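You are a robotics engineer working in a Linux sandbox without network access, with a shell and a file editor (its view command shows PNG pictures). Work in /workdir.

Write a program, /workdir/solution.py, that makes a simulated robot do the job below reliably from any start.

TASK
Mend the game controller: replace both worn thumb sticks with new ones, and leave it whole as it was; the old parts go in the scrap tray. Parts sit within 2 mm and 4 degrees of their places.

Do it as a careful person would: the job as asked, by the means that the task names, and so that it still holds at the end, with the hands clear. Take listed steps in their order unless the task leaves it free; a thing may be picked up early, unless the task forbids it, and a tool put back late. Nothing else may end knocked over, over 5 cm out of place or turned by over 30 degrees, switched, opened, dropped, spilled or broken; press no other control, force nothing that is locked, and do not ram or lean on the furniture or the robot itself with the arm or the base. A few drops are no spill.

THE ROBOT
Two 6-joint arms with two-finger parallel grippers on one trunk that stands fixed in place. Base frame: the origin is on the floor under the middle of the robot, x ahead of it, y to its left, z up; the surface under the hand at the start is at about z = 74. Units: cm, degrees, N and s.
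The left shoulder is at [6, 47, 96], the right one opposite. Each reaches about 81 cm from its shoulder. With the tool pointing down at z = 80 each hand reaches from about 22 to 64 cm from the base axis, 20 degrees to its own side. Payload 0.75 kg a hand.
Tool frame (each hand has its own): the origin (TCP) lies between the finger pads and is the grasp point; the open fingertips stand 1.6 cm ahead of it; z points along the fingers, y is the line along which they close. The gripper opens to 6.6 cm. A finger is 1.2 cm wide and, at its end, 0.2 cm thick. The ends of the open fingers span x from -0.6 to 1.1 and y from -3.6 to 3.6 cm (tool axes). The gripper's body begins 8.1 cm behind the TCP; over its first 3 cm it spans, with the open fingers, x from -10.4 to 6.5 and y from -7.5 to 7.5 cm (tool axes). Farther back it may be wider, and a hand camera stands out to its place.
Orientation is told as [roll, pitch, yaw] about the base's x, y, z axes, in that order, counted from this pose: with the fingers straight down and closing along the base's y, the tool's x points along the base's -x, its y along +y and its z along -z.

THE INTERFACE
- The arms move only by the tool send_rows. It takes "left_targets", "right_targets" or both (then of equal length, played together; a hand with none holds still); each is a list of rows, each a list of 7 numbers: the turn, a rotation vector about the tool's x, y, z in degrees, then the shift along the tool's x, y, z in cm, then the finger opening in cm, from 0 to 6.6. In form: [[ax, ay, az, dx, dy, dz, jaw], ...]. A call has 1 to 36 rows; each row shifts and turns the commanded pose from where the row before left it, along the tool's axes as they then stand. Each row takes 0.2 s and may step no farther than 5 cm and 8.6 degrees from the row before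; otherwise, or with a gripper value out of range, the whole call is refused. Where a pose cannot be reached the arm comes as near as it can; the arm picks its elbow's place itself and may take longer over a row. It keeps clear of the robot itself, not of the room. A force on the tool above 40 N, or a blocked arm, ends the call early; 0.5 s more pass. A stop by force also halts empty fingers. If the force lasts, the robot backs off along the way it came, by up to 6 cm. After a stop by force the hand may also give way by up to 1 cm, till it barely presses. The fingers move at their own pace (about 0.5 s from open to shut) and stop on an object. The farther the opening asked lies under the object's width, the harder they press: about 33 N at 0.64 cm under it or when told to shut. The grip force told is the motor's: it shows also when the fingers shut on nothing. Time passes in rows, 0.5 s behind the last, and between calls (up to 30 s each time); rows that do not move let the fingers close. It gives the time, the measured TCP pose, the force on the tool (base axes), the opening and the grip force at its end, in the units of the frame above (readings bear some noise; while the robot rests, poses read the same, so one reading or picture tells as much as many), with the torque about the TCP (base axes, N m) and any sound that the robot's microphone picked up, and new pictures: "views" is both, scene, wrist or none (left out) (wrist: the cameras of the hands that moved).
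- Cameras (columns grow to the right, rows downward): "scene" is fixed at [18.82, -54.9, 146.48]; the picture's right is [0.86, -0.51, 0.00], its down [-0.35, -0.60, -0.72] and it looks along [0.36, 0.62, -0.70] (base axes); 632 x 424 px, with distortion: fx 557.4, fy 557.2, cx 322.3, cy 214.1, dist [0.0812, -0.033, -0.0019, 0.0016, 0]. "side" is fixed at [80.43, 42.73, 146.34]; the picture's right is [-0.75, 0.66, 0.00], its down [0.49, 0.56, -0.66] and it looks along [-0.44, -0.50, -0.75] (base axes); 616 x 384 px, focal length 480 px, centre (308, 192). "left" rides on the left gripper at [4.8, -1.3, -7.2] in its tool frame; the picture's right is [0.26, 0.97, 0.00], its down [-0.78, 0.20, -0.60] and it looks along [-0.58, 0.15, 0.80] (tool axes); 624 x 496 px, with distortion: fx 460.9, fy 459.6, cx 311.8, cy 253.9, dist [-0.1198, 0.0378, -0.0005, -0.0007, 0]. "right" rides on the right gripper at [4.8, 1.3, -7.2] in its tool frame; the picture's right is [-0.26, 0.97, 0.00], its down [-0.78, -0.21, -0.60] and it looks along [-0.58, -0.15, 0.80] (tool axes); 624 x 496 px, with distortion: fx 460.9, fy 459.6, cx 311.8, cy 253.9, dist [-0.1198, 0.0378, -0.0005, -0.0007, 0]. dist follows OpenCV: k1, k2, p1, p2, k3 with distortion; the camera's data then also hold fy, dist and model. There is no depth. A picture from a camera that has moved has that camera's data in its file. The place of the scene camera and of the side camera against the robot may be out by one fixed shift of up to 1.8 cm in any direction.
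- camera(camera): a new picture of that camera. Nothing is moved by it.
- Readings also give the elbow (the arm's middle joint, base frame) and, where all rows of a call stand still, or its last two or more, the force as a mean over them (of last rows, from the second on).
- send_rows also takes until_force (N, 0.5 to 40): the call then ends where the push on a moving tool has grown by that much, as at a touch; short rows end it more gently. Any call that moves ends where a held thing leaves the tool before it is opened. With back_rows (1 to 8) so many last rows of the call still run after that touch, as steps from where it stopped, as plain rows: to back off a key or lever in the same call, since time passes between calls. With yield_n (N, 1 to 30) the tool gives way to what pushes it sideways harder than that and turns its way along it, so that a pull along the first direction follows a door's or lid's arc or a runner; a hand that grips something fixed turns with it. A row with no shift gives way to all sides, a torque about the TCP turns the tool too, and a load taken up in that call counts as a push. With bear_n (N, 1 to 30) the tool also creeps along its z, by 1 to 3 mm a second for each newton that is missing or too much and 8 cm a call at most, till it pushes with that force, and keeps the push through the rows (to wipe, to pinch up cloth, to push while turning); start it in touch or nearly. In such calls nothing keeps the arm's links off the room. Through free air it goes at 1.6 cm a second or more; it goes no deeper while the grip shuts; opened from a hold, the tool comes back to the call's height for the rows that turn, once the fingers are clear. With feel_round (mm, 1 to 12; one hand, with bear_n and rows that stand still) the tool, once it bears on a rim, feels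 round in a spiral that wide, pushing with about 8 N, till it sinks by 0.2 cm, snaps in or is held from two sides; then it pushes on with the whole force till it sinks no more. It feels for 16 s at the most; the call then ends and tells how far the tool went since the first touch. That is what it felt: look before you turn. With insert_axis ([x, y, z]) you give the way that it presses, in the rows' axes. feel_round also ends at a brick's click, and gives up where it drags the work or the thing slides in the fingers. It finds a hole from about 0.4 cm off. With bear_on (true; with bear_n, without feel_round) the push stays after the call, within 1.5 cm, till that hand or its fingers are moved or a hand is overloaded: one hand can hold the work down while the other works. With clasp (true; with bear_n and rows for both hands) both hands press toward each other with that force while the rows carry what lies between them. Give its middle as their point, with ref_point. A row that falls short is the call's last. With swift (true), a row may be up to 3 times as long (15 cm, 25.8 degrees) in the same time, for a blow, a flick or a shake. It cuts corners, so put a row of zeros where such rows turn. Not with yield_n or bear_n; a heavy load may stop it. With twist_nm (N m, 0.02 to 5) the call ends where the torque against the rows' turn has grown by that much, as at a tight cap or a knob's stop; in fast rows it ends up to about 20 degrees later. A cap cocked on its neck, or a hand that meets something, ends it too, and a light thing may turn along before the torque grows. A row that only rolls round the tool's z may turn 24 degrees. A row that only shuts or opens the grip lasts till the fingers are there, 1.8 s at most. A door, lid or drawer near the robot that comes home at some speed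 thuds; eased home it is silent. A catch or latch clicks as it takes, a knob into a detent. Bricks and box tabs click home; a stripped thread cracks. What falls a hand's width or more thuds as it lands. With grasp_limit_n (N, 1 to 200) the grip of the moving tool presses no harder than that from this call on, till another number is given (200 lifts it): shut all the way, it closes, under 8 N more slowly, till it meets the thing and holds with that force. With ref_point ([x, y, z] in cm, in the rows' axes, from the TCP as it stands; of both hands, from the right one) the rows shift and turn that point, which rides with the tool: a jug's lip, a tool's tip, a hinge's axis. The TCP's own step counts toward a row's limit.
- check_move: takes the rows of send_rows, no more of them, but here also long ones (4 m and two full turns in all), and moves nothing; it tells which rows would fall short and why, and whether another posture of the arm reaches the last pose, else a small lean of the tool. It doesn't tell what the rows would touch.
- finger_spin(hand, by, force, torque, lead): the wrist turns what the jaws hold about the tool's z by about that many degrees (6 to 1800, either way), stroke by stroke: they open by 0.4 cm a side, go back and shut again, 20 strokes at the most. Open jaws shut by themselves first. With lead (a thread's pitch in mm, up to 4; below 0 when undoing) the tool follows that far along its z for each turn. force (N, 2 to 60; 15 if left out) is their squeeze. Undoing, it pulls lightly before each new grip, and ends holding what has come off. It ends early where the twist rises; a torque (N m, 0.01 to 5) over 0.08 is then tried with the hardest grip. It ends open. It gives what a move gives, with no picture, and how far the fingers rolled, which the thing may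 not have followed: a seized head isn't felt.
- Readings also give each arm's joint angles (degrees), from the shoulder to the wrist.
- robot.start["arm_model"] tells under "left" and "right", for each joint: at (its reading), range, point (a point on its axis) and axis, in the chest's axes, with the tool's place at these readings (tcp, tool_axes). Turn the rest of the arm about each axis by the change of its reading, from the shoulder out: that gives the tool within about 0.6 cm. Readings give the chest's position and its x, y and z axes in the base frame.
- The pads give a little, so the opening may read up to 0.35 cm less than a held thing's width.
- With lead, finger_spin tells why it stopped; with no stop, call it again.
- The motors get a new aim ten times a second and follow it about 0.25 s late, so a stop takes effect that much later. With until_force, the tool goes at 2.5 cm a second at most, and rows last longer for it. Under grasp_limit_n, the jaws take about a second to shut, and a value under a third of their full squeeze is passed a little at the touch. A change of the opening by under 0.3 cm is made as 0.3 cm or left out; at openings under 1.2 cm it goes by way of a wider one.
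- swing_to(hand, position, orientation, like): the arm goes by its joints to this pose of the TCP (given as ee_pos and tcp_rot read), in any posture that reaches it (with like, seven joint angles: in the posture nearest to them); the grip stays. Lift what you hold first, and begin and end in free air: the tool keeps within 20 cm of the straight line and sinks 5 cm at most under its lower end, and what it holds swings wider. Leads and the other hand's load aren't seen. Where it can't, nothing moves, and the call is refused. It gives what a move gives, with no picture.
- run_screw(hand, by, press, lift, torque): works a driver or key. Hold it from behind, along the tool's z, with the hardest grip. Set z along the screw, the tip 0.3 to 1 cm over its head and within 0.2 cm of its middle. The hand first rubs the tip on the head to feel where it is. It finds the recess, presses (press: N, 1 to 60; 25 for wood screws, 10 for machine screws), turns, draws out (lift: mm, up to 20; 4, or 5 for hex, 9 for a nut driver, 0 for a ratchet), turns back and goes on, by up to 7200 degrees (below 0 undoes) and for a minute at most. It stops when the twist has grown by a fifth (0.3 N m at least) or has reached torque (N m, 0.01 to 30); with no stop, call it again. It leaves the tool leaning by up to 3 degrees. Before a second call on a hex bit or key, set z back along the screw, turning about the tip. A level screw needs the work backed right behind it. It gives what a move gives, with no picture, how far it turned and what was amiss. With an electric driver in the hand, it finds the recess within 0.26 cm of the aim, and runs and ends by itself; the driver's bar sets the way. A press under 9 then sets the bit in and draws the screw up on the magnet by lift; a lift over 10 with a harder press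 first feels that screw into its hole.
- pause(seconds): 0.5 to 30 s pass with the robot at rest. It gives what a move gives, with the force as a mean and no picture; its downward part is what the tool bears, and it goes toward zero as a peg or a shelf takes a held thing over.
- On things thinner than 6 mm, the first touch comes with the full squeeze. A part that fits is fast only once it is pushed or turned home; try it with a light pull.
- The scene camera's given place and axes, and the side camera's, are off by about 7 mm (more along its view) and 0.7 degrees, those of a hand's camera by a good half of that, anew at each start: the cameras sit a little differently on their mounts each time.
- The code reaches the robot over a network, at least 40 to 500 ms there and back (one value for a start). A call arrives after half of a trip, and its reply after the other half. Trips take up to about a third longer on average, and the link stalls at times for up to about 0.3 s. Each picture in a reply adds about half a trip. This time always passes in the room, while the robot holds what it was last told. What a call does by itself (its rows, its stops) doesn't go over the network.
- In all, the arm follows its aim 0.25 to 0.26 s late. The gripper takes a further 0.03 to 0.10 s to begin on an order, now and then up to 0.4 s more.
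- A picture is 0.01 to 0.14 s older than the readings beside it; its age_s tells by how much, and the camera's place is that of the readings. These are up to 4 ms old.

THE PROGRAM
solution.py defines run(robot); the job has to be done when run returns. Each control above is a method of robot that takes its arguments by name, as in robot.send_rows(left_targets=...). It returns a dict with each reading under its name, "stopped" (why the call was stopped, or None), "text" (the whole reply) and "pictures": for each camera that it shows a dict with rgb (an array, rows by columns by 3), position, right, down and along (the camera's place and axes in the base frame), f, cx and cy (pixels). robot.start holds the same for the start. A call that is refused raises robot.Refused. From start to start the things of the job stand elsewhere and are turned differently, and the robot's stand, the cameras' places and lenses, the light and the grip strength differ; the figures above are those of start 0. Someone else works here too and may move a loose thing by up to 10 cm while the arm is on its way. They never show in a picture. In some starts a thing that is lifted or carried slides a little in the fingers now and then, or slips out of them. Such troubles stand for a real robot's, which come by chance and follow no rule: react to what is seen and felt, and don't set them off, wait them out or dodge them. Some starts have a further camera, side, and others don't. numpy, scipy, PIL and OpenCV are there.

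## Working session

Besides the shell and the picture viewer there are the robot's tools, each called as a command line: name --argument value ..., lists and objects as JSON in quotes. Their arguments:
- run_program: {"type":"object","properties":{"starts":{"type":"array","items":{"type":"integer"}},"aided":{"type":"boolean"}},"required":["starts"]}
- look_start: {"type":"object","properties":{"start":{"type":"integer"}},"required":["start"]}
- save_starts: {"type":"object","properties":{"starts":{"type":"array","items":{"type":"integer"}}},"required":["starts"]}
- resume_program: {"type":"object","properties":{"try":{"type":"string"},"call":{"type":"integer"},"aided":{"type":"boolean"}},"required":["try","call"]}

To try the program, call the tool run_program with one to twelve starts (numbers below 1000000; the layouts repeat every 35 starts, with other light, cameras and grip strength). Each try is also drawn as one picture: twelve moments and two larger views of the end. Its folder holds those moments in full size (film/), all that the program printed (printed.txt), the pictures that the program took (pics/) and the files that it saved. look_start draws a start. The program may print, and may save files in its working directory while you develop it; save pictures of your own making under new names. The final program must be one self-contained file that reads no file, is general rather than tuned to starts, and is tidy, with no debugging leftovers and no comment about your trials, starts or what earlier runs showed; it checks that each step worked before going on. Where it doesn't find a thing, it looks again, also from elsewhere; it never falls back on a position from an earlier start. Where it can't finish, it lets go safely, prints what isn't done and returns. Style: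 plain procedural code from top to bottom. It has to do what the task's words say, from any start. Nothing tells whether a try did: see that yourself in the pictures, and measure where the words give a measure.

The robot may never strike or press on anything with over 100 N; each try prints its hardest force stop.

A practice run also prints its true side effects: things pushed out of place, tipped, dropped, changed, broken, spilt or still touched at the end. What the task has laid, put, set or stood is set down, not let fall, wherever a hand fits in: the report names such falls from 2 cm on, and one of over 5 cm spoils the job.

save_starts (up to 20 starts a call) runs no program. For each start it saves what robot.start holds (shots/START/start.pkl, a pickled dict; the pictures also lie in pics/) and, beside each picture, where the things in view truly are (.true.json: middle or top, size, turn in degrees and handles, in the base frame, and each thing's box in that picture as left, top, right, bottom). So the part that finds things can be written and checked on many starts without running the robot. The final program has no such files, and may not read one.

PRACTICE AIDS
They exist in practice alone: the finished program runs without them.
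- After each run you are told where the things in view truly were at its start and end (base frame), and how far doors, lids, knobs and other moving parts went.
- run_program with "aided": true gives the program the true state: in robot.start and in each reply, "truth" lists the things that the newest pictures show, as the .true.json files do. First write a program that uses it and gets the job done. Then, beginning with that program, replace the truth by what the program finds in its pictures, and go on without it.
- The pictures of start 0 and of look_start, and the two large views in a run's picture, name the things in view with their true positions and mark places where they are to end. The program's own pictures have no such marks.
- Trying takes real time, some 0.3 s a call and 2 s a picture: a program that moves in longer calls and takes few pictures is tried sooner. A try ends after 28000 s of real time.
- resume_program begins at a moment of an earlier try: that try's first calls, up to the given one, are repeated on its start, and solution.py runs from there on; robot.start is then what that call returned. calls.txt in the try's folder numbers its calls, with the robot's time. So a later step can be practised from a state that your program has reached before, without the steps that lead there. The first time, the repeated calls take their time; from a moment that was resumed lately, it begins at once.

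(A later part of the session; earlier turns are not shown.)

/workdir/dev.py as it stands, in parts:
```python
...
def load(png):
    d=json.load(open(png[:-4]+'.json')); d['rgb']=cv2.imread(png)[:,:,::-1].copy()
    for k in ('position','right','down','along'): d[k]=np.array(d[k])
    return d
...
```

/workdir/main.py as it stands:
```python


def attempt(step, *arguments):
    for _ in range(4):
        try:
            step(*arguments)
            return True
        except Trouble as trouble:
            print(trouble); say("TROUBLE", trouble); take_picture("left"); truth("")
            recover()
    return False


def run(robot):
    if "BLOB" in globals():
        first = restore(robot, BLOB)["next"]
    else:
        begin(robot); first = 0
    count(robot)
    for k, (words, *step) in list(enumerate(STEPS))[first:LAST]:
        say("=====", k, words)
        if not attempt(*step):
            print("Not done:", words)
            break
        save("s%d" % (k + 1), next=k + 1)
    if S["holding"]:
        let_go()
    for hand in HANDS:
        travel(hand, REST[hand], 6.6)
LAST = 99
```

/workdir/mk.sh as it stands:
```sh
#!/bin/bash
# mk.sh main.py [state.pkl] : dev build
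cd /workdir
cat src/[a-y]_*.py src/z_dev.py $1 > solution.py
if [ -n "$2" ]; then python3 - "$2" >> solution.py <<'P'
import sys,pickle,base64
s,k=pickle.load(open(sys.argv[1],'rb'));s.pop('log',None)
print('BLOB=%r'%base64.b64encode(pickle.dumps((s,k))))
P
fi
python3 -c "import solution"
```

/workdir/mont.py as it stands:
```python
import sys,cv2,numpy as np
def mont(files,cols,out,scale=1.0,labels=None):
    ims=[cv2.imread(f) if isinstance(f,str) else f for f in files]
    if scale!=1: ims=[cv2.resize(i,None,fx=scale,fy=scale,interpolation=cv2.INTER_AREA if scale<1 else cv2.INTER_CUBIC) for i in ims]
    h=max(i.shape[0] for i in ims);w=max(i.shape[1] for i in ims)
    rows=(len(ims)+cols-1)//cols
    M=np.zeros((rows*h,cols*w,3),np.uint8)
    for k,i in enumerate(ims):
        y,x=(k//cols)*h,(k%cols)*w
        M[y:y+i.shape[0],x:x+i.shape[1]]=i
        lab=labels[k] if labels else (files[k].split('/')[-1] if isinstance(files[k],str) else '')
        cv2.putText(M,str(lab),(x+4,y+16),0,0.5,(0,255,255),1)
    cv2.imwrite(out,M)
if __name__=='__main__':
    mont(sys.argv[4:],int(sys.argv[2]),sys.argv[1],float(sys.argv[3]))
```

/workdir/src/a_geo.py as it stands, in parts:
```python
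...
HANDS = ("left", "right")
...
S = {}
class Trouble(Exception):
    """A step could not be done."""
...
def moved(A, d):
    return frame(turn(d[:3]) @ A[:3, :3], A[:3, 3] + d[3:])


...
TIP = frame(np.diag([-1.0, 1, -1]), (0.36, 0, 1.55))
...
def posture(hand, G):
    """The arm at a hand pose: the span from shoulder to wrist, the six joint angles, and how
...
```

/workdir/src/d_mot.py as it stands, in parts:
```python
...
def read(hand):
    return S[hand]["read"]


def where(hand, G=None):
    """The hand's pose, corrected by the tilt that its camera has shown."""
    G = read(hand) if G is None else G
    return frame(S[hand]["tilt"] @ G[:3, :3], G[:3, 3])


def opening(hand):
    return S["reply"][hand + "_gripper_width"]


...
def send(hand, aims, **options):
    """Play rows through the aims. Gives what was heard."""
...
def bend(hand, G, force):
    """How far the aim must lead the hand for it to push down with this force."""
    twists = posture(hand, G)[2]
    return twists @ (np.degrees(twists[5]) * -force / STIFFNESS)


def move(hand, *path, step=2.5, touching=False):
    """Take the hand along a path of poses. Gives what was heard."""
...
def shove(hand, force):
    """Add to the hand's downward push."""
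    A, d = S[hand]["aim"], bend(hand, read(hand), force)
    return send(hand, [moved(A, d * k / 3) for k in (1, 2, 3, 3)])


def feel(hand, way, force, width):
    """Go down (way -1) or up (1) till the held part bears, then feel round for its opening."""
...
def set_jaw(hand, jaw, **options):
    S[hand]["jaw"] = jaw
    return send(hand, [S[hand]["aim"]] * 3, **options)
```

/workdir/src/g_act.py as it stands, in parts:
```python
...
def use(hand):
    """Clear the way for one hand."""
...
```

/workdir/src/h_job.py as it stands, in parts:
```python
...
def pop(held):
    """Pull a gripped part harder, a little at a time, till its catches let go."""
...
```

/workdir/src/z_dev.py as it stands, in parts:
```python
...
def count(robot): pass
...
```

View /workdir/runs/027_start1/film.png

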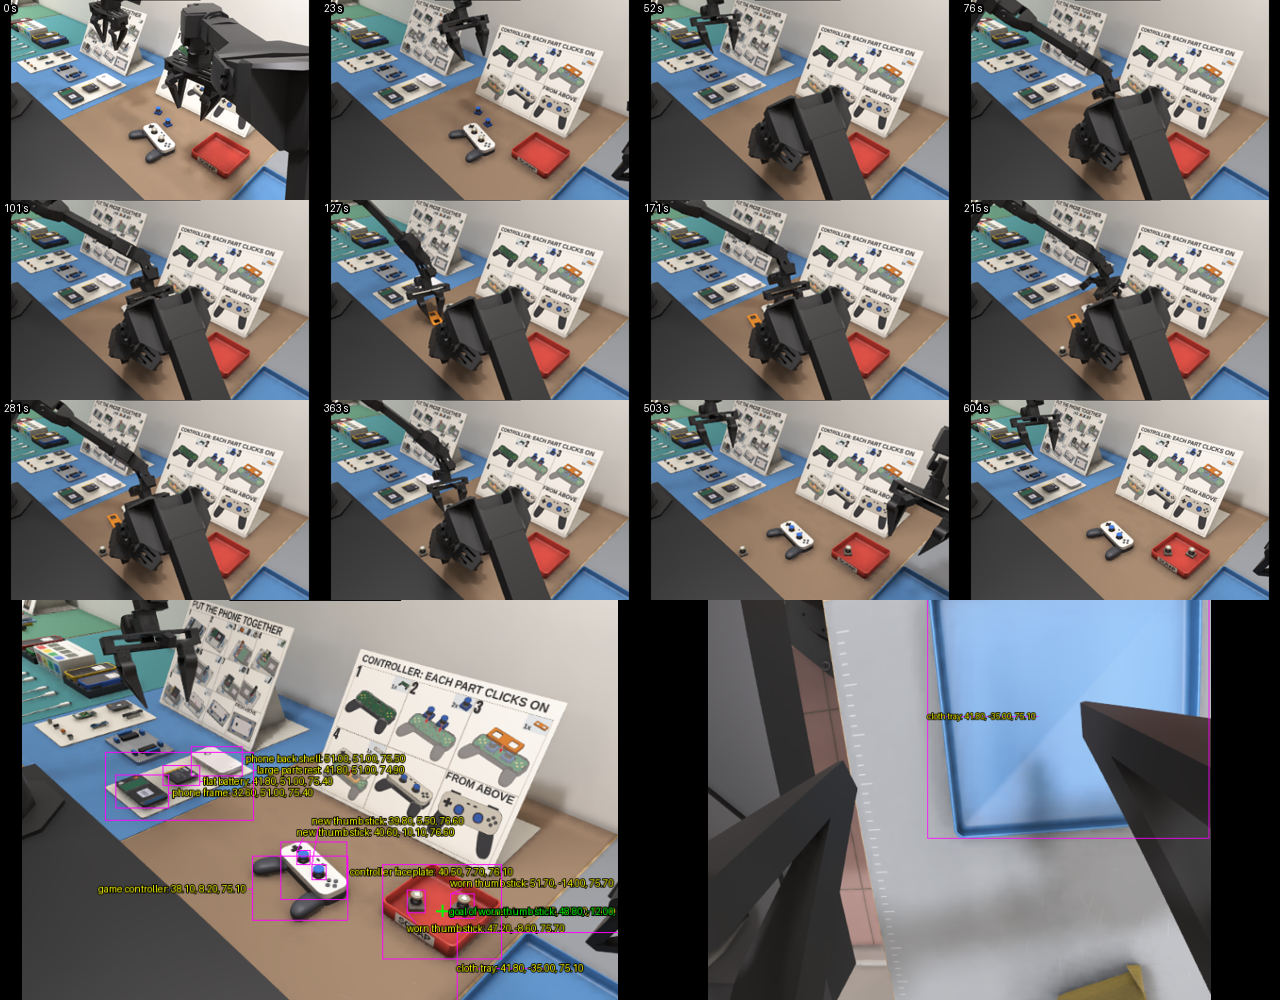

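```bash
cd /workdir; R=runs/027_start1; grep -v "^  t=\|^      miss\|see#\|TRUTH" $R/log.txt | cut -c1-170
```

```text
FINGERS 107 108 [-4.38 -1.61  9.14]
FINGERS 108 108 [-4.67  1.17  9.02]
===== 0 find the parts
LYING tray (49.05 -11.92 74.00 | 0.0 0.0 yaw 90.3)
LYING controller (40.02 6.12 74.00 | 0.0 0.0 yaw -101.1)
LYING new 1 (51.31 17.80 74.00 | 0.0 0.0 yaw 114.5)
LYING new 2 (49.02 10.02 74.00 | 0.0 0.0 yaw 80.8)
SAVED s1 t 33.9
===== 1 make room for the work
WORK (40.02 6.12 74.00 | 0.0 0.0 yaw -101.1) -> (40.02 6.12 74.00 | 0.0 0.0 yaw -101.1) 1.6872325845187164
SAVED s2 t 33.9
===== 2 take the plate off
PARK plate (44.00 23.50 74.75 | 0.0 0.0 yaw -100.5) 0.9873678526185924
   GRASPED plate 0 5.32 (0.06 0.07 0.45 | 0.2 -19.8 yaw 179.8)
   POP 1 [-0.06  0.06  0.14] heard: pop
   UP 0 (-0.03 -0.06 0.29 | -0.1 0.2 yaw -0.1) False
   UP 1 (-0.02 -0.08 0.45 | 0.2 0.5 yaw -0.3) False
   TRY (-0.13 -0.23 1.28 | -0.3 0.7 yaw -0.2)
   TRY (-0.13 -0.23 1.28 | -0.3 0.7 yaw -0.2)
   PASS 0.9100867246156235
   CAP worn 1 0.9530907 0.8223599
   CAP worn 2 0.9432687 0.80601573
SAVED s3 t 97.3
===== 3 take the retainer off
PARK retainer (36.50 25.00 74.73 | 0.0 0.0 yaw -100.4) 0.5517581022233943
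   GRASPED retainer 0 3.61 (0.09 0.11 0.36 | 0.3 -19.9 yaw 179.7)
   POP 1 [0.   0.01 0.2 ] heard: pop
   UP 0 (-0.01 -0.01 0.32 | -0.3 0.1 yaw -0.3) False
   UP 1 (-0.03 0.01 0.83 | 0.1 0.2 yaw -0.0) False
   TRY (-0.10 -0.04 1.82 | 0.1 0.2 yaw -0.1)
   TRY (-0.10 -0.04 1.82 | 0.1 0.2 yaw -0.1)
   PASS 0.843445318424962
   CAP worn 1 0.9283684 0.7220681
   CAP worn 2 0.96242416 0.8428834
SAVED s4 t 137.1
===== 4 take the worn 1 off
PARK worn 1 (29.00 11.50 74.90 | 0.0 0.0 yaw -100.2) 0.07679114225355432
   GRASPED worn 1 0 1.69 (-0.17 0.02 0.78 | -0.1 -19.6 yaw 179.8)
   POP 0 [-0.02  0.04 -0.02] heard: pop
SAVED s5 t 167.5
===== 5 take the worn 2 off
PARK worn 2 (24.50 14.50 74.79 | 0.0 0.0 yaw -100.6) 0.25756684848378875
   GRASPED worn 2 0 1.74 (0.08 0.04 0.88 | 0.1 -20.2 yaw 179.9)
   POP 2 [-0.09  0.03  0.51] heard: pop
SAVED s6 t 199.4
===== 6 put the new 1 on
FIT new 1 (0.00 0.00 0.85 | 0.0 20.0 yaw -0.0) 1.2123391137437975
   GRASPED new 1 2 1.65 (-0.02 0.01 0.80 | 0.2 20.3 yaw 0.2)
   OFF (-0.28 -0.27 3.27 | 0.8 0.8 yaw 0.5)
   OFF (-0.17 0.07 0.48 | -0.6 -0.3 yaw -1.0)
   OFF (-0.04 -0.11 0.35 | -0.5 0.4 yaw -0.1)
   OFF (-0.16 -0.10 0.66 | -0.1 0.2 yaw -0.2)
   OFF (-0.11 -0.03 0.52 | -0.1 -0.4 yaw -0.6)
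   OFF (0.00 -0.02 0.59 | -0.2 0.4 yaw 0.3)
   DOWN (-0.02 -0.07 0.10 | -0.2 0.5 yaw 0.5) 
   FELT (-0.04 -0.13 0.03 | -1.2 0.4 yaw 0.2) 
   PUSH (-0.03 -0.14 0.03 | -1.2 0.6 yaw 0.4) [1.2, 0.6, 12.6] 
   PUSH (-0.00 -0.11 -0.08 | -1.2 0.5 yaw 0.9) [0.2, 1.1, 14.6] heard: snap
   HOME (-0.00 -0.11 -0.07 | -1.0 0.5 yaw 0.8)
SAVED s7 t 264.2
===== 7 put the new 2 on
FIT new 2 (0.00 0.00 0.85 | 0.0 20.0 yaw -0.0) 2.087989283925079
   GRASPED new 2 0 1.65 (-0.11 0.06 0.70 | -0.0 20.5 yaw -0.2)
   OFF (-0.24 0.34 3.64 | 0.0 -0.6 yaw -0.7)
   OFF (-0.18 0.03 0.59 | 0.4 0.4 yaw -0.6)
   OFF (-0.06 -0.19 0.55 | -0.3 0.0 yaw 0.0)
   OFF (-0.09 -0.10 0.48 | -0.3 0.0 yaw 0.1)
   OFF (-0.05 0.06 0.49 | 0.2 0.3 yaw -0.2)
   DOWN (-0.02 -0.06 0.09 | 0.0 0.5 yaw -0.0) 
   FELT (-0.03 -0.08 0.05 | -0.8 0.1 yaw 0.5) 
   PUSH (-0.04 -0.09 0.04 | -0.7 0.3 yaw 0.6) [-3.1, 2.5, 11.7] 
   PUSH (-0.06 -0.09 0.03 | -0.8 0.2 yaw 0.5) [1.3, -0.6, 15.1] 
   PUSH (-0.02 -0.10 -0.12 | -0.9 -0.1 yaw 0.6) [-2.8, 2.0, 17.8] heard: snap
   HOME (-0.02 -0.09 -0.13 | -0.7 -0.1 yaw 0.4)
SAVED s8 t 319.8
===== 8 put the retainer on
FIT retainer (0.00 0.00 0.35 | -0.0 -20.0 yaw 180.0) 0.3755559712494
   GRASPED retainer 1 3.61 (-0.03 0.12 0.35 | 0.2 -20.2 yaw -179.9)
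   OFF (-0.31 -0.11 2.76 | 0.7 0.7 yaw -0.1)
   OFF (0.04 0.02 2.08 | 0.2 -0.9 yaw -0.6)
   DOWN (0.05 0.06 0.10 | 0.3 -0.9 yaw -0.3) 
   FELT (-0.02 0.07 -0.02 | -0.1 -0.1 yaw 0.7) heard: snap
   HOME (-0.02 0.07 -0.03 | -0.2 -0.0 yaw 0.6)
SAVED s9 t 357.1
===== 9 put the plate on
FIT plate (0.00 0.00 0.50 | -0.0 -20.0 yaw 180.0) 0.9873678526185933
   GRASPED plate 1 5.32 (0.05 0.10 0.61 | 0.3 -20.3 yaw -179.9)
   OFF (0.01 -0.20 2.94 | 0.1 0.3 yaw -0.1)
   OFF (0.01 0.05 1.75 | 0.6 0.2 yaw -0.3)
   DOWN (-0.06 0.12 0.04 | 0.4 0.1 yaw -0.0) 
   FELT (-0.05 0.16 -0.12 | -0.5 0.1 yaw 0.3) heard: snap
   HOME (-0.04 0.16 -0.12 | -0.5 0.1 yaw 0.3)
SAVED s10 t 404.4
===== 10 put the worn 1 in the tray
SCRAP worn 1 right (0.00 0.00 0.85 | 10.0 17.3 yaw -30.0) (46.64 -9.53 74.40 | 0.0 0.0 yaw -134.7) 0.12947024972330434
   GRASPED worn 1 3 0.0 (0.10 0.27 2.61 | 11.3 18.9 yaw -30.1)
TROUBLE the worn 1 was not gripped
SCRAP worn 1 right (0.00 0.00 0.85 | 10.0 17.3 yaw -30.0) (46.64 -9.53 74.40 | 0.0 0.0 yaw -134.7) 0.12947024972330434
   GRASPED worn 1 3 1.65 (0.12 0.36 2.21 | 10.7 17.8 yaw -30.2)
SAVED s11 t 494.2
===== 11 put the worn 2 in the tray
SHIFT worn 2 left (0.00 0.00 0.85 | -17.3 10.0 yaw 60.0) (24.49 14.54 74.64 | 0.0 0.3 yaw -100.7) -> (38.00 -5.00 74.00 | 0.0 0.0 yaw 0.0) 0.01747904077616247
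   GRASPED worn 2 1 1.72 (0.11 0.02 0.77 | -16.9 10.2 yaw 60.0)
SCRAP worn 2 right (0.00 0.00 0.85 | 10.0 -17.3 yaw -150.0) (51.34 -13.91 74.41 | 0.0 0.0 yaw -88.6) 0.3260181369743492
   GRASPED worn 2 3 1.69 (0.07 0.11 1.40 | 11.2 -18.4 yaw -149.9)
SAVED s12 t 592.0
===== 12 put the controller back
SAVED s13 t 592.0
```

```bash
cd /workdir && R=runs/027_start1; awk '/===== 10/,/SAVED s11/' $R/log.txt | grep -v TRUTH | cut -c1-230 | head -75
```

```text
===== 10 put the worn 1 in the tray
SCRAP worn 1 right (0.00 0.00 0.85 | 10.0 17.3 yaw -30.0) (46.64 -9.53 74.40 | 0.0 0.0 yaw -134.7) 0.12947024972330434
  t=407.1 r (34.14 3.28 76.02 | 11.5 -41.6 yaw -0.4) F [-0.6, -0.8, -4.9] jaw 3.01 lag [-0.47 -0.79 -1.67]
      miss [0.52 0.71 1.35] sag [-0.02 -0.33  0.17  0.11 -0.22  0.01]
  t=408.6 r (34.33 3.49 76.52 | 11.8 -42.3 yaw -0.5) F [-0.2, -0.9, -2.2] jaw 5.52 lag [-0.65 -1.   -2.18]
  t=411.2 r (32.58 3.93 85.70 | 14.4 -45.1 yaw -0.4) F [0.4, -1.1, -3.8] jaw 5.52 lag [-0.34 -0.62 -2.05]
      miss [0.26 1.01 3.02] sag [-0.26  0.07  0.43  0.51 -0.57 -0.39]
  t=415.1 l (33.78 35.26 99.33 | -20.9 3.1 yaw 79.9) F [0.0, -0.7, -4.1] jaw 6.6 lag [ 0.62 -0.03  0.2 ]
      miss [-0.22  0.26  0.33] sag [-0.11  1.07 -0.91  0.47  0.09 -0.48]
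  t=423.3 r (24.26 -5.98 102.13 | 8.6 9.3 yaw 124.7) F [-4.6, -7.4, -2.7] jaw 3.21 lag [  4.94  17.16 -22.24]
  t=430.9 r (29.41 12.61 83.52 | 17.7 -14.5 yaw -129.9) F [-4.6, -12.2, 0.3] jaw 3.21 lag [-0.2  -1.42 -3.63]
      miss [0.32 1.31 3.01] sag [-0.46  0.47  0.83  0.91 -0.86 -0.33]
  see#103 r worn 143/172 (28.56 11.50 74.11 | 0.2 0.0 yaw -104.7) hand in it (-1.32 0.53 9.40 | 9.6 20.7 yaw -25.1)
  t=433.7 r (29.43 12.52 79.42 | 16.6 -16.4 yaw -134.5) F [0.3, -1.5, 2.2] jaw 3.21 lag [-0.93 -1.63 -4.14]
      miss [0.86 1.02 2.46] sag [-0.46  0.47  0.83  0.91 -0.86 -0.33]
  see#104 r worn 153/172 (28.48 11.40 74.09 | 0.7 -0.4 yaw -104.6) hand in it (-1.40 0.65 5.31 | 11.5 19.4 yaw -29.9)
  t=436.5 r (29.12 12.01 76.95 | 16.8 -16.5 yaw -134.6) F [-2.6, -9.3, 1.4] jaw 3.21 lag [-0.92 -1.37 -3.75]
      miss [0.64 0.62 2.01] sag [-0.46  0.47  0.83  0.91 -0.86 -0.33]
  t=439.0 r (28.91 11.70 76.71 | 16.6 -16.3 yaw -134.4) F [-2.6, -10.8, 2.0] jaw 3.21 lag [-0.96 -1.31 -3.76]
      miss [0.43 0.32 1.76] sag [-0.46  0.47  0.83  0.91 -0.86 -0.33]
  t=441.4 r (28.84 11.56 76.90 | 16.7 -16.4 yaw -134.7) F [-1.2, -5.3, 3.1] jaw 3.21 lag [-1.1  -1.33 -4.2 ]
      miss [0.36 0.18 1.96] sag [-0.46  0.47  0.83  0.91 -0.86 -0.33]
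  t=443.9 r (28.65 11.19 76.70 | 16.3 -15.9 yaw -134.7) F [-2.3, -9.5, 2.4] jaw 3.21 lag [-1.1  -1.05 -4.25]
      miss [ 0.17 -0.19  1.76] sag [-0.46  0.47  0.83  0.91 -0.86 -0.33]
  t=445.4 r (28.70 11.20 76.70 | 16.2 -16.1 yaw -134.7) F [-2.1, -10.6, 2.2] jaw 0.0 lag [-1.14 -1.06 -4.25]
   GRASPED worn 1 3 0.0 (0.10 0.27 2.61 | 11.3 18.9 yaw -30.1)
TROUBLE the worn 1 was not gripped
  t=447.1 r (28.70 11.27 76.73 | 16.5 -16.1 yaw -134.7) F [-1.2, -4.9, 1.1] jaw 3.19 lag [-1.14 -1.13 -4.28]
  t=449.4 r (29.04 11.68 83.53 | 18.1 -17.5 yaw -134.5) F [1.1, 4.2, -3.4] jaw 3.19 lag [-0.46 -0.47 -2.57]
      miss [0.34 0.42 2.3 ] sag [-0.49  0.87  0.9   1.28 -0.96 -0.37]
SCRAP worn 1 right (0.00 0.00 0.85 | 10.0 17.3 yaw -30.0) (46.64 -9.53 74.40 | 0.0 0.0 yaw -134.7) 0.12947024972330434
  t=452.4 r (29.01 11.77 82.32 | 16.6 -15.8 yaw -134.8) F [-2.9, -7.5, 1.6] jaw 3.19 lag [-0.4  -1.07 -4.4 ]
      miss [0.53 0.38 2.38] sag [-0.44  1.27  0.86  1.28 -1.01 -0.5 ]
  see#105 r worn 121/151 (28.66 11.41 74.16 | 0.8 -0.7 yaw -104.8) hand in it (-0.57 0.31 8.15 | 10.6 19.2 yaw -30.0)
  t=455.2 r (29.47 11.73 78.90 | 16.2 -16.2 yaw -135.2) F [-2.1, -5.8, 2.7] jaw 3.19 lag [-1.04 -1.12 -4.46]
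      miss [0.82 0.33 1.89] sag [-0.44  1.27  0.86  1.28 -1.01 -0.5 ]
  see#106 r worn 125/150 (28.59 11.31 74.08 | 1.0 -0.3 yaw -104.7) hand in it (-0.72 0.76 4.81 | 11.4 18.8 yaw -30.4)
  t=458.1 r (29.33 11.36 76.54 | 16.1 -15.7 yaw -134.8) F [-3.0, -10.0, 2.2] jaw 3.19 lag [-1.19 -0.97 -4.27]
      miss [0.75 0.06 1.62] sag [-0.44  1.27  0.86  1.28 -1.01 -0.5 ]
  t=460.6 r (29.18 11.61 76.52 | 16.6 -15.9 yaw -134.9) F [1.4, 2.8, 0.5] jaw 3.19 lag [-1.3  -1.25 -4.5 ]
      miss [0.6  0.31 1.6 ] sag [-0.44  1.27  0.86  1.28 -1.01 -0.5 ]
  t=463.1 r (28.94 11.06 76.33 | 15.6 -15.3 yaw -135.1) F [-2.5, -11.0, 1.9] jaw 3.19 lag [-1.31 -0.87 -4.56]
      miss [ 0.36 -0.23  1.41] sag [-0.44  1.27  0.86  1.28 -1.01 -0.5 ]
  t=465.6 r (28.93 11.01 76.29 | 15.4 -15.4 yaw -135.0) F [-3.1, -11.1, 1.2] jaw 3.19 lag [-1.48 -0.7  -4.77]
      miss [ 0.35 -0.28  1.37] sag [-0.44  1.27  0.86  1.28 -1.01 -0.5 ]
  t=467.0 r (28.89 11.06 76.28 | 15.5 -15.3 yaw -135.1) F [-2.3, -6.7, 1.3] jaw 1.65 lag [-1.44 -0.75 -4.76]
   GRASPED worn 1 3 1.65 (0.12 0.36 2.21 | 10.7 17.8 yaw -30.2)
  see#107 r worn 73/103 (28.85 11.03 74.07 | 1.1 -0.4 yaw -105.1) hand in it (-0.09 0.03 2.21 | 10.6 17.8 yaw -29.9)
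  t=469.9 r (29.15 11.10 82.90 | 15.9 -15.7 yaw -135.2) F [1.3, 1.1, -3.9] jaw 1.65 lag [-0.56 -0.25 -3.01]
      miss [0.26 0.04 1.82] sag [-0.38  1.67  1.05  1.28 -1.41 -0.38]
  t=473.6 r (46.98 -9.36 83.18 | 6.8 -20.3 yaw -165.4) F [4.0, 4.9, -3.1] jaw 1.65 lag [-0.52 -0.73 -3.91]
      miss [0.26 0.13 2.1 ] sag [-0.18  1.67  1.04  0.88 -1.66  0.02]
  see#108 r tray 62/62 (48.88 -11.57 74.01 | -0.1 -0.9 yaw 91.4) hand in it (2.24 1.70 9.20 | -19.6 -6.4 yaw 103.2)
  t=475.2 r (46.87 -9.07 84.97 | 8.3 -20.7 yaw -166.2) F [1.8, 3.0, -4.3] jaw 1.65 lag [-0.13 -0.58 -3.54]
      miss [-0.11  0.29  1.78] sag [-0.17  1.67  0.92  0.48 -1.8   0.06]
  t=476.6 r (46.99 -8.69 82.80 | 7.7 -21.4 yaw -164.2) F [-0.3, -1.5, 1.9] jaw 1.65 lag [-0.88 -0.77 -5.08]
      miss [0.49 0.5  2.72] sag [-0.08  2.07  0.92  0.11 -1.83  0.23]
  see#109 r worn 76/100 (46.98 -8.60 80.47 | 5.4 -2.5 yaw -134.3) hand in it (-0.18 -0.01 2.33 | 11.7 15.0 yaw -29.1)
  t=480.4 r (46.81 -8.94 79.64 | 3.9 -19.5 yaw -162.8) F [-5.8, -6.1, 1.1] jaw 1.65 lag [-0.85 -0.57 -4.77]
      miss [0.28 0.16 1.9 ] sag [ 0.01  2.47  0.92 -0.11 -2.    0.53]
  t=481.7 r (46.85 -8.84 79.11 | 3.9 -19.5 yaw -162.8) F [-4.6, -6.6, 1.6] jaw 1.65 lag [-0.89 -0.67 -4.74]
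  t=483.0 r (46.88 -8.82 78.68 | 3.9 -19.6 yaw -162.8) F [-3.2, -4.8, 2.0] jaw 1.65 lag [-0.92 -0.69 -4.81]
  t=484.2 r (46.92 -8.77 78.20 | 4.0 -19.6 yaw -162.9) F [-3.7, -4.9, 2.8] jaw 1.65 lag [-0.96 -0.74 -4.83]
  t=485.5 r (46.94 -8.74 77.71 | 4.0 -19.7 yaw -162.9) F [-3.7, -5.1, 2.7] jaw 1.65 lag [-0.97 -0.77 -4.84]
  t=486.8 r (46.88 -8.69 77.21 | 3.9 -19.6 yaw -162.8) F [-4.2, -4.9, 2.0] jaw 1.65 lag [-0.92 -0.82 -4.84]
  t=488.0 r (47.00 -8.55 76.90 | 4.0 -19.8 yaw -162.8) F [-5.0, -6.0, 4.2] jaw 1.65 lag [-1.03 -0.95 -5.04]
  t=489.3 r (47.23 -8.24 76.86 | 4.9 -20.4 yaw -162.7) F [-3.3, -5.4, 7.0] jaw 1.65 lag [-1.26 -1.26 -5.49]
  t=490.6 r (47.20 -8.21 76.84 | 4.9 -20.3 yaw -162.9) F [-0.1, -1.8, 2.6] jaw 1.65 lag [-1.23 -1.29 -5.02]
  t=492.1 r (47.13 -8.28 76.78 | 4.7 -20.2 yaw -162.9) F [0.1, 0.8, 0.4] jaw 3.23 lag [-1.16 -1.23 -4.96]
  t=494.2 r (46.94 -8.01 82.55 | 5.9 -20.3 yaw -163.3) F [-1.2, -1.2, -4.6] jaw 3.23 lag [-0.31 -0.24 -3.28]
      miss [-0.19  0.27  1.27] sag [-0.01  2.5   0.72 -0.51 -2.06  0.69]
  see#110 r worn 128/165 (47.20 -8.20 74.67 | -0.1 -0.3 yaw -133.0) hand in it (0.03 -0.28 7.88 | 10.5 18.1 yaw -30.3)
SAVED s11 t 494.2
```

```bash
cd /workdir && python3 - <<'E'
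exec(open('dv.py').read())
s,k=pickle.load(open('runs/027_start1/s13.pkl','rb'))
last=None
for e in s['log']:
    r=e['r']
    if 55<r['time_s']<408:
        p=np.array(r['right_ee_pos']);j=np.array(r['right_joint angles'])
        if last is None or norm(p-last)>0.04 or 'feel' in r['text'] or 'felt' in r['text']:
            print(r['time_s'],e['h'],p,r['right_contact_force'],j,r['stopped'])
            last=p
print([e['r']['text'] for e in s['log'] if 240<e['r']['time_s']<260 and e['r']['stopped']][:1])
E
grep -n "PARK worn 2" -B1 -A3 runs/027_start1/log.txt | cut -c1-200 | head; awk '/===== 6/,/SAVED s7/' runs/027_start1/log.txt | grep -v "TRUTH\|see#" | cut -c1-260 | tail -22
```

```text
56.3 right [32.68  2.27 76.18] [-3.6, -6.2, 22.6] [ 73.3  47.9   0.   85.3 -61.1  40.7 120.2] None
65.3 left [32.71  2.3  76.21] [-2.1, -4.2, 22.3] [ 73.3  48.    0.   85.2 -61.1  40.8 120.2] None
76.5 left [32.72  2.34 76.19] [-2.1, -2.9, 21.7] [ 73.3  48.1   0.   85.1 -61.1  40.8 120.1] None
91.3 left [32.76  2.35 76.17] [-1.9, -2.2, 21.0] [ 73.3  48.1   0.   85.  -61.1  40.8 120.1] None
116.5 left [32.79  2.37 76.15] [-1.0, -0.8, 19.9] [ 73.3  48.2   0.   84.9 -61.1  40.7 120.2] None
150.2 left [32.77  2.41 76.13] [-1.2, -0.6, 19.9] [ 73.3  48.2   0.   84.9 -61.2  40.7 120.1] None
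236.4 left [32.79  2.4  76.09] [-0.2, 1.0, 20.1] [ 73.2  48.3   0.   84.9 -61.2  40.7 120.1] None
253.3 left [32.85  2.35 76.08] [-0.7, -1.2, 20.6] [ 73.2  48.3   0.   84.9 -61.2  40.7 120.1] None
308.1 left [32.87  2.32 76.06] [-0.1, -0.7, 19.7] [ 73.1  48.3   0.   84.9 -61.2  40.7 120.2] None
351.8 left [32.82  2.33 76.07] [-0.5, 1.3, 0.7] [ 73.2  48.3   0.   84.9 -61.2  40.8 120.1] None
362.9 left [32.86  2.33 76.08] [-0.2, -0.2, -0.1] [ 73.2  48.3   0.   84.9 -61.3  40.8 120.2] None
398.9 left [32.9   2.31 76.06] [0.5, -0.3, -0.7] [ 73.1  48.3   0.   84.9 -61.3  40.8 120.3] None
407.1 right [33.38  2.98 77.38] [-0.6, -0.8, -4.9] [ 73.1  47.6   0.   84.1 -62.8  41.2 120.1] None
[]
212-===== 5 take the worn 2 off
213:PARK worn 2 (24.50 14.50 74.79 | 0.0 0.0 yaw -100.6) 0.25756684848378875
214-  t=170.8 l (40.62 8.86 82.01 | -19.6 4.0 yaw 79.3) F [-4.1, 3.0, 1.6] jaw 3.19 lag [ 0.01  0.08 -0.29]
215-      miss [-0.15 -0.26 -0.05] sag [-0.11 -0.32  0.55 -0.96 -0.42  0.8 ]
216-  see#46 l board 133/146 (40.87 6.73 74.86 | -0.6 0.3 yaw -100.4) hand in it (-1.97 -0.64 7.17 | -0.3 -19.3 yaw 179.7)
  t=231.8 l (39.89 4.49 77.51 | -19.4 3.3 yaw 79.3) F [0.3, -1.6, 2.7] jaw 1.65 lag [-0.23  0.34 -0.57]
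      miss [-0.01 -0.11  0.05] sag [-0.12 -0.25  0.11 -0.48 -0.32  0.43]
   OFF (-0.11 -0.03 0.52 | -0.1 -0.4 yaw -0.6)
  t=234.6 l (39.95 4.62 77.59 | -20.1 3.1 yaw 79.9) F [0.2, -0.9, 1.8] jaw 1.65 lag [-0.29  0.28 -0.7 ]
      miss [0.06 0.01 0.15] sag [-0.12 -0.25  0.11 -0.48 -0.32  0.43]
   OFF (0.00 -0.02 0.59 | -0.2 0.4 yaw 0.3)
  t=236.4 l (40.00 4.60 77.10 | -20.2 3.0 yaw 80.1) F [-3.1, 3.0, 9.6] jaw 1.65 lag [-0.34  0.3  -1.1 ]
   DOWN (-0.02 -0.07 0.10 | -0.2 0.5 yaw 0.5) 
  t=253.3 l (40.04 4.57 77.05 | -20.6 2.5 yaw 79.8) F [3.3, -1.9, 9.6] jaw 1.65 lag [-0.38  0.33 -1.05] the left tool went since the first touch: [0.02, -0.05, -0.05]
   FELT (-0.04 -0.13 0.03 | -1.2 0.4 yaw 0.2) 
  t=255.1 l (40.05 4.58 77.05 | -20.8 2.4 yaw 80.0) F [1.2, 0.6, 12.6] jaw 1.65 lag [-0.79  0.64 -1.66]
   PUSH (-0.03 -0.14 0.03 | -1.2 0.6 yaw 0.4) [1.2, 0.6, 12.6] 
  t=256.5 l (40.03 4.61 76.94 | -20.7 2.3 yaw 80.5) F [0.2, 1.1, 14.6] jaw 1.65 lag [-1.02  0.91 -2.18] heard: snap
   PUSH (-0.00 -0.11 -0.08 | -1.2 0.5 yaw 0.9) [0.2, 1.1, 14.6] heard: snap
   HOME (-0.00 -0.11 -0.07 | -1.0 0.5 yaw 0.8)
  t=258.3 l (40.02 4.61 76.96 | -20.7 2.4 yaw 80.5) F [0.2, 1.7, 3.1] jaw 1.65 lag [-0.24  0.02 -0.29]
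  t=260.2 l (39.89 4.70 76.83 | -20.6 2.5 yaw 80.4) F [2.5, -2.1, 1.2] jaw 3.17 lag [-0.12 -0.07 -0.17]
  t=262.2 l (39.71 4.78 80.99 | -20.8 2.8 yaw 81.2) F [-0.4, -0.7, -3.9] jaw 3.17 lag [ 0.5  -0.36  1.32]
      miss [-0.18  0.08 -0.35] sag [-0.12 -0.25  0.1  -0.48 -0.32  0.44]
  t=264.2 l (40.69 6.69 81.58 | -19.5 3.0 yaw 79.9) F [6.2, -6.3, -3.5] jaw 3.17 lag [0.06 0.14 0.41]
      miss [ 0.05 -0.23  0.3 ] sag [-0.02 -0.19  0.28 -0.67 -0.39  0.68]
SAVED s7 t 264.2
```

```bash
cd /workdir && cat > sub.py <<'E'
def sub(f,a,b,n=1):
    f='src/'+[x for x in __import__('os').listdir('src') if x.startswith(f)][0] if len(f)==1 else f
    s=open(f).read(); assert s.count(a)==n,(f,s.count(a),a); open(f,'w').write(s.replace(a,b))
E
python3 - <<'E'
from sub import sub
sub('d','''def between(''','''def push(hand):
    return S["reply"][hand + "_contact_force"][2]


def between(''')
sub('d','''        if arm.pop("lost", False):
''','''        if arm.pop("lost", False) or norm(G[:3, 3] - read(hand)[:3, 3]) > 0.9:
''')
sub('d','''    heard = send(hand, [S[hand]["aim"]] * 4, bear_n=force, feel_round=width, insert_axis=axis.tolist())
    arm = S[hand]
    arm["aim"], arm["lost"] = moved(read(hand), posture(hand, read(hand))[2] @ arm["sag"] + bend(hand, read(hand), -8 * way)), True
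    return heard
''','''    before = push("right")
    heard = send("left", [S["left"]["aim"]] * 4, bear_n=force, feel_round=width, insert_axis=axis.tolist())
    for hand in HANDS if push("right") < before - 8 else ["left"]:
        G = read(hand)
        S[hand].update(aim=moved(G, posture(hand, G)[2] @ S[hand]["sag"] + bend(hand, G, push(hand))), lost=True)
    return heard
''')
sub('d','''def feel(hand, way, force, width):
    """Go down (way -1) or up (1) till the held part bears, then feel round for its opening."""
    axis = TIP[:3, :3] @ where(hand)[2, :3] * way
''','''def feel(force, width):
    """The left hand bears on its part and feels round for the opening. That moves its aim, and may
    end the other hand's push, so the aims are then reckoned anew from the readings."""
    axis = -TIP[:3, :3] @ where("left")[2, :3]
''')
sub('h','feel("left", -1, 10, 3)','feel(10, 3)')
sub('h','while pushes < 6 and "snap" not in heard:','while pushes < 9 and push("left") < 32 and "snap" not in heard:')
sub('h','shove("left", -4 * pushes - 4)','shove("left", 2 - push("left"))')
sub('g','''    move("right", where("right"), touching=True)
    set_jaw''','''    shove("right", 1 - push("right"))
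    set_jaw''')
sub('g','''    if S["holding"]:
        return
    use("right")''','''    if S["holding"]:
        if push("right") < 10:
            shove("right", 18 - push("right"))
        return
    use("right")''')
sub('g','''            break
    set_jaw(hand, 0)''','''            break
    if norm(miss[3:]) > 0.45:
        raise Trouble(f"the {hand} hand does not get to the {name}")
    set_jaw(hand, 0)''')
E
./mk.sh main.py; cat > lg.sh <<'E'
#!/bin/bash
# lg.sh run-dir : short log
grep -v "^  t=\|^      miss\|see#\|TRUTH\|^SAVED\|^FINGERS" $1/log.txt | cut -c1-${2:-150}
E
chmod +x lg.sh
```

```text
(no output)
```

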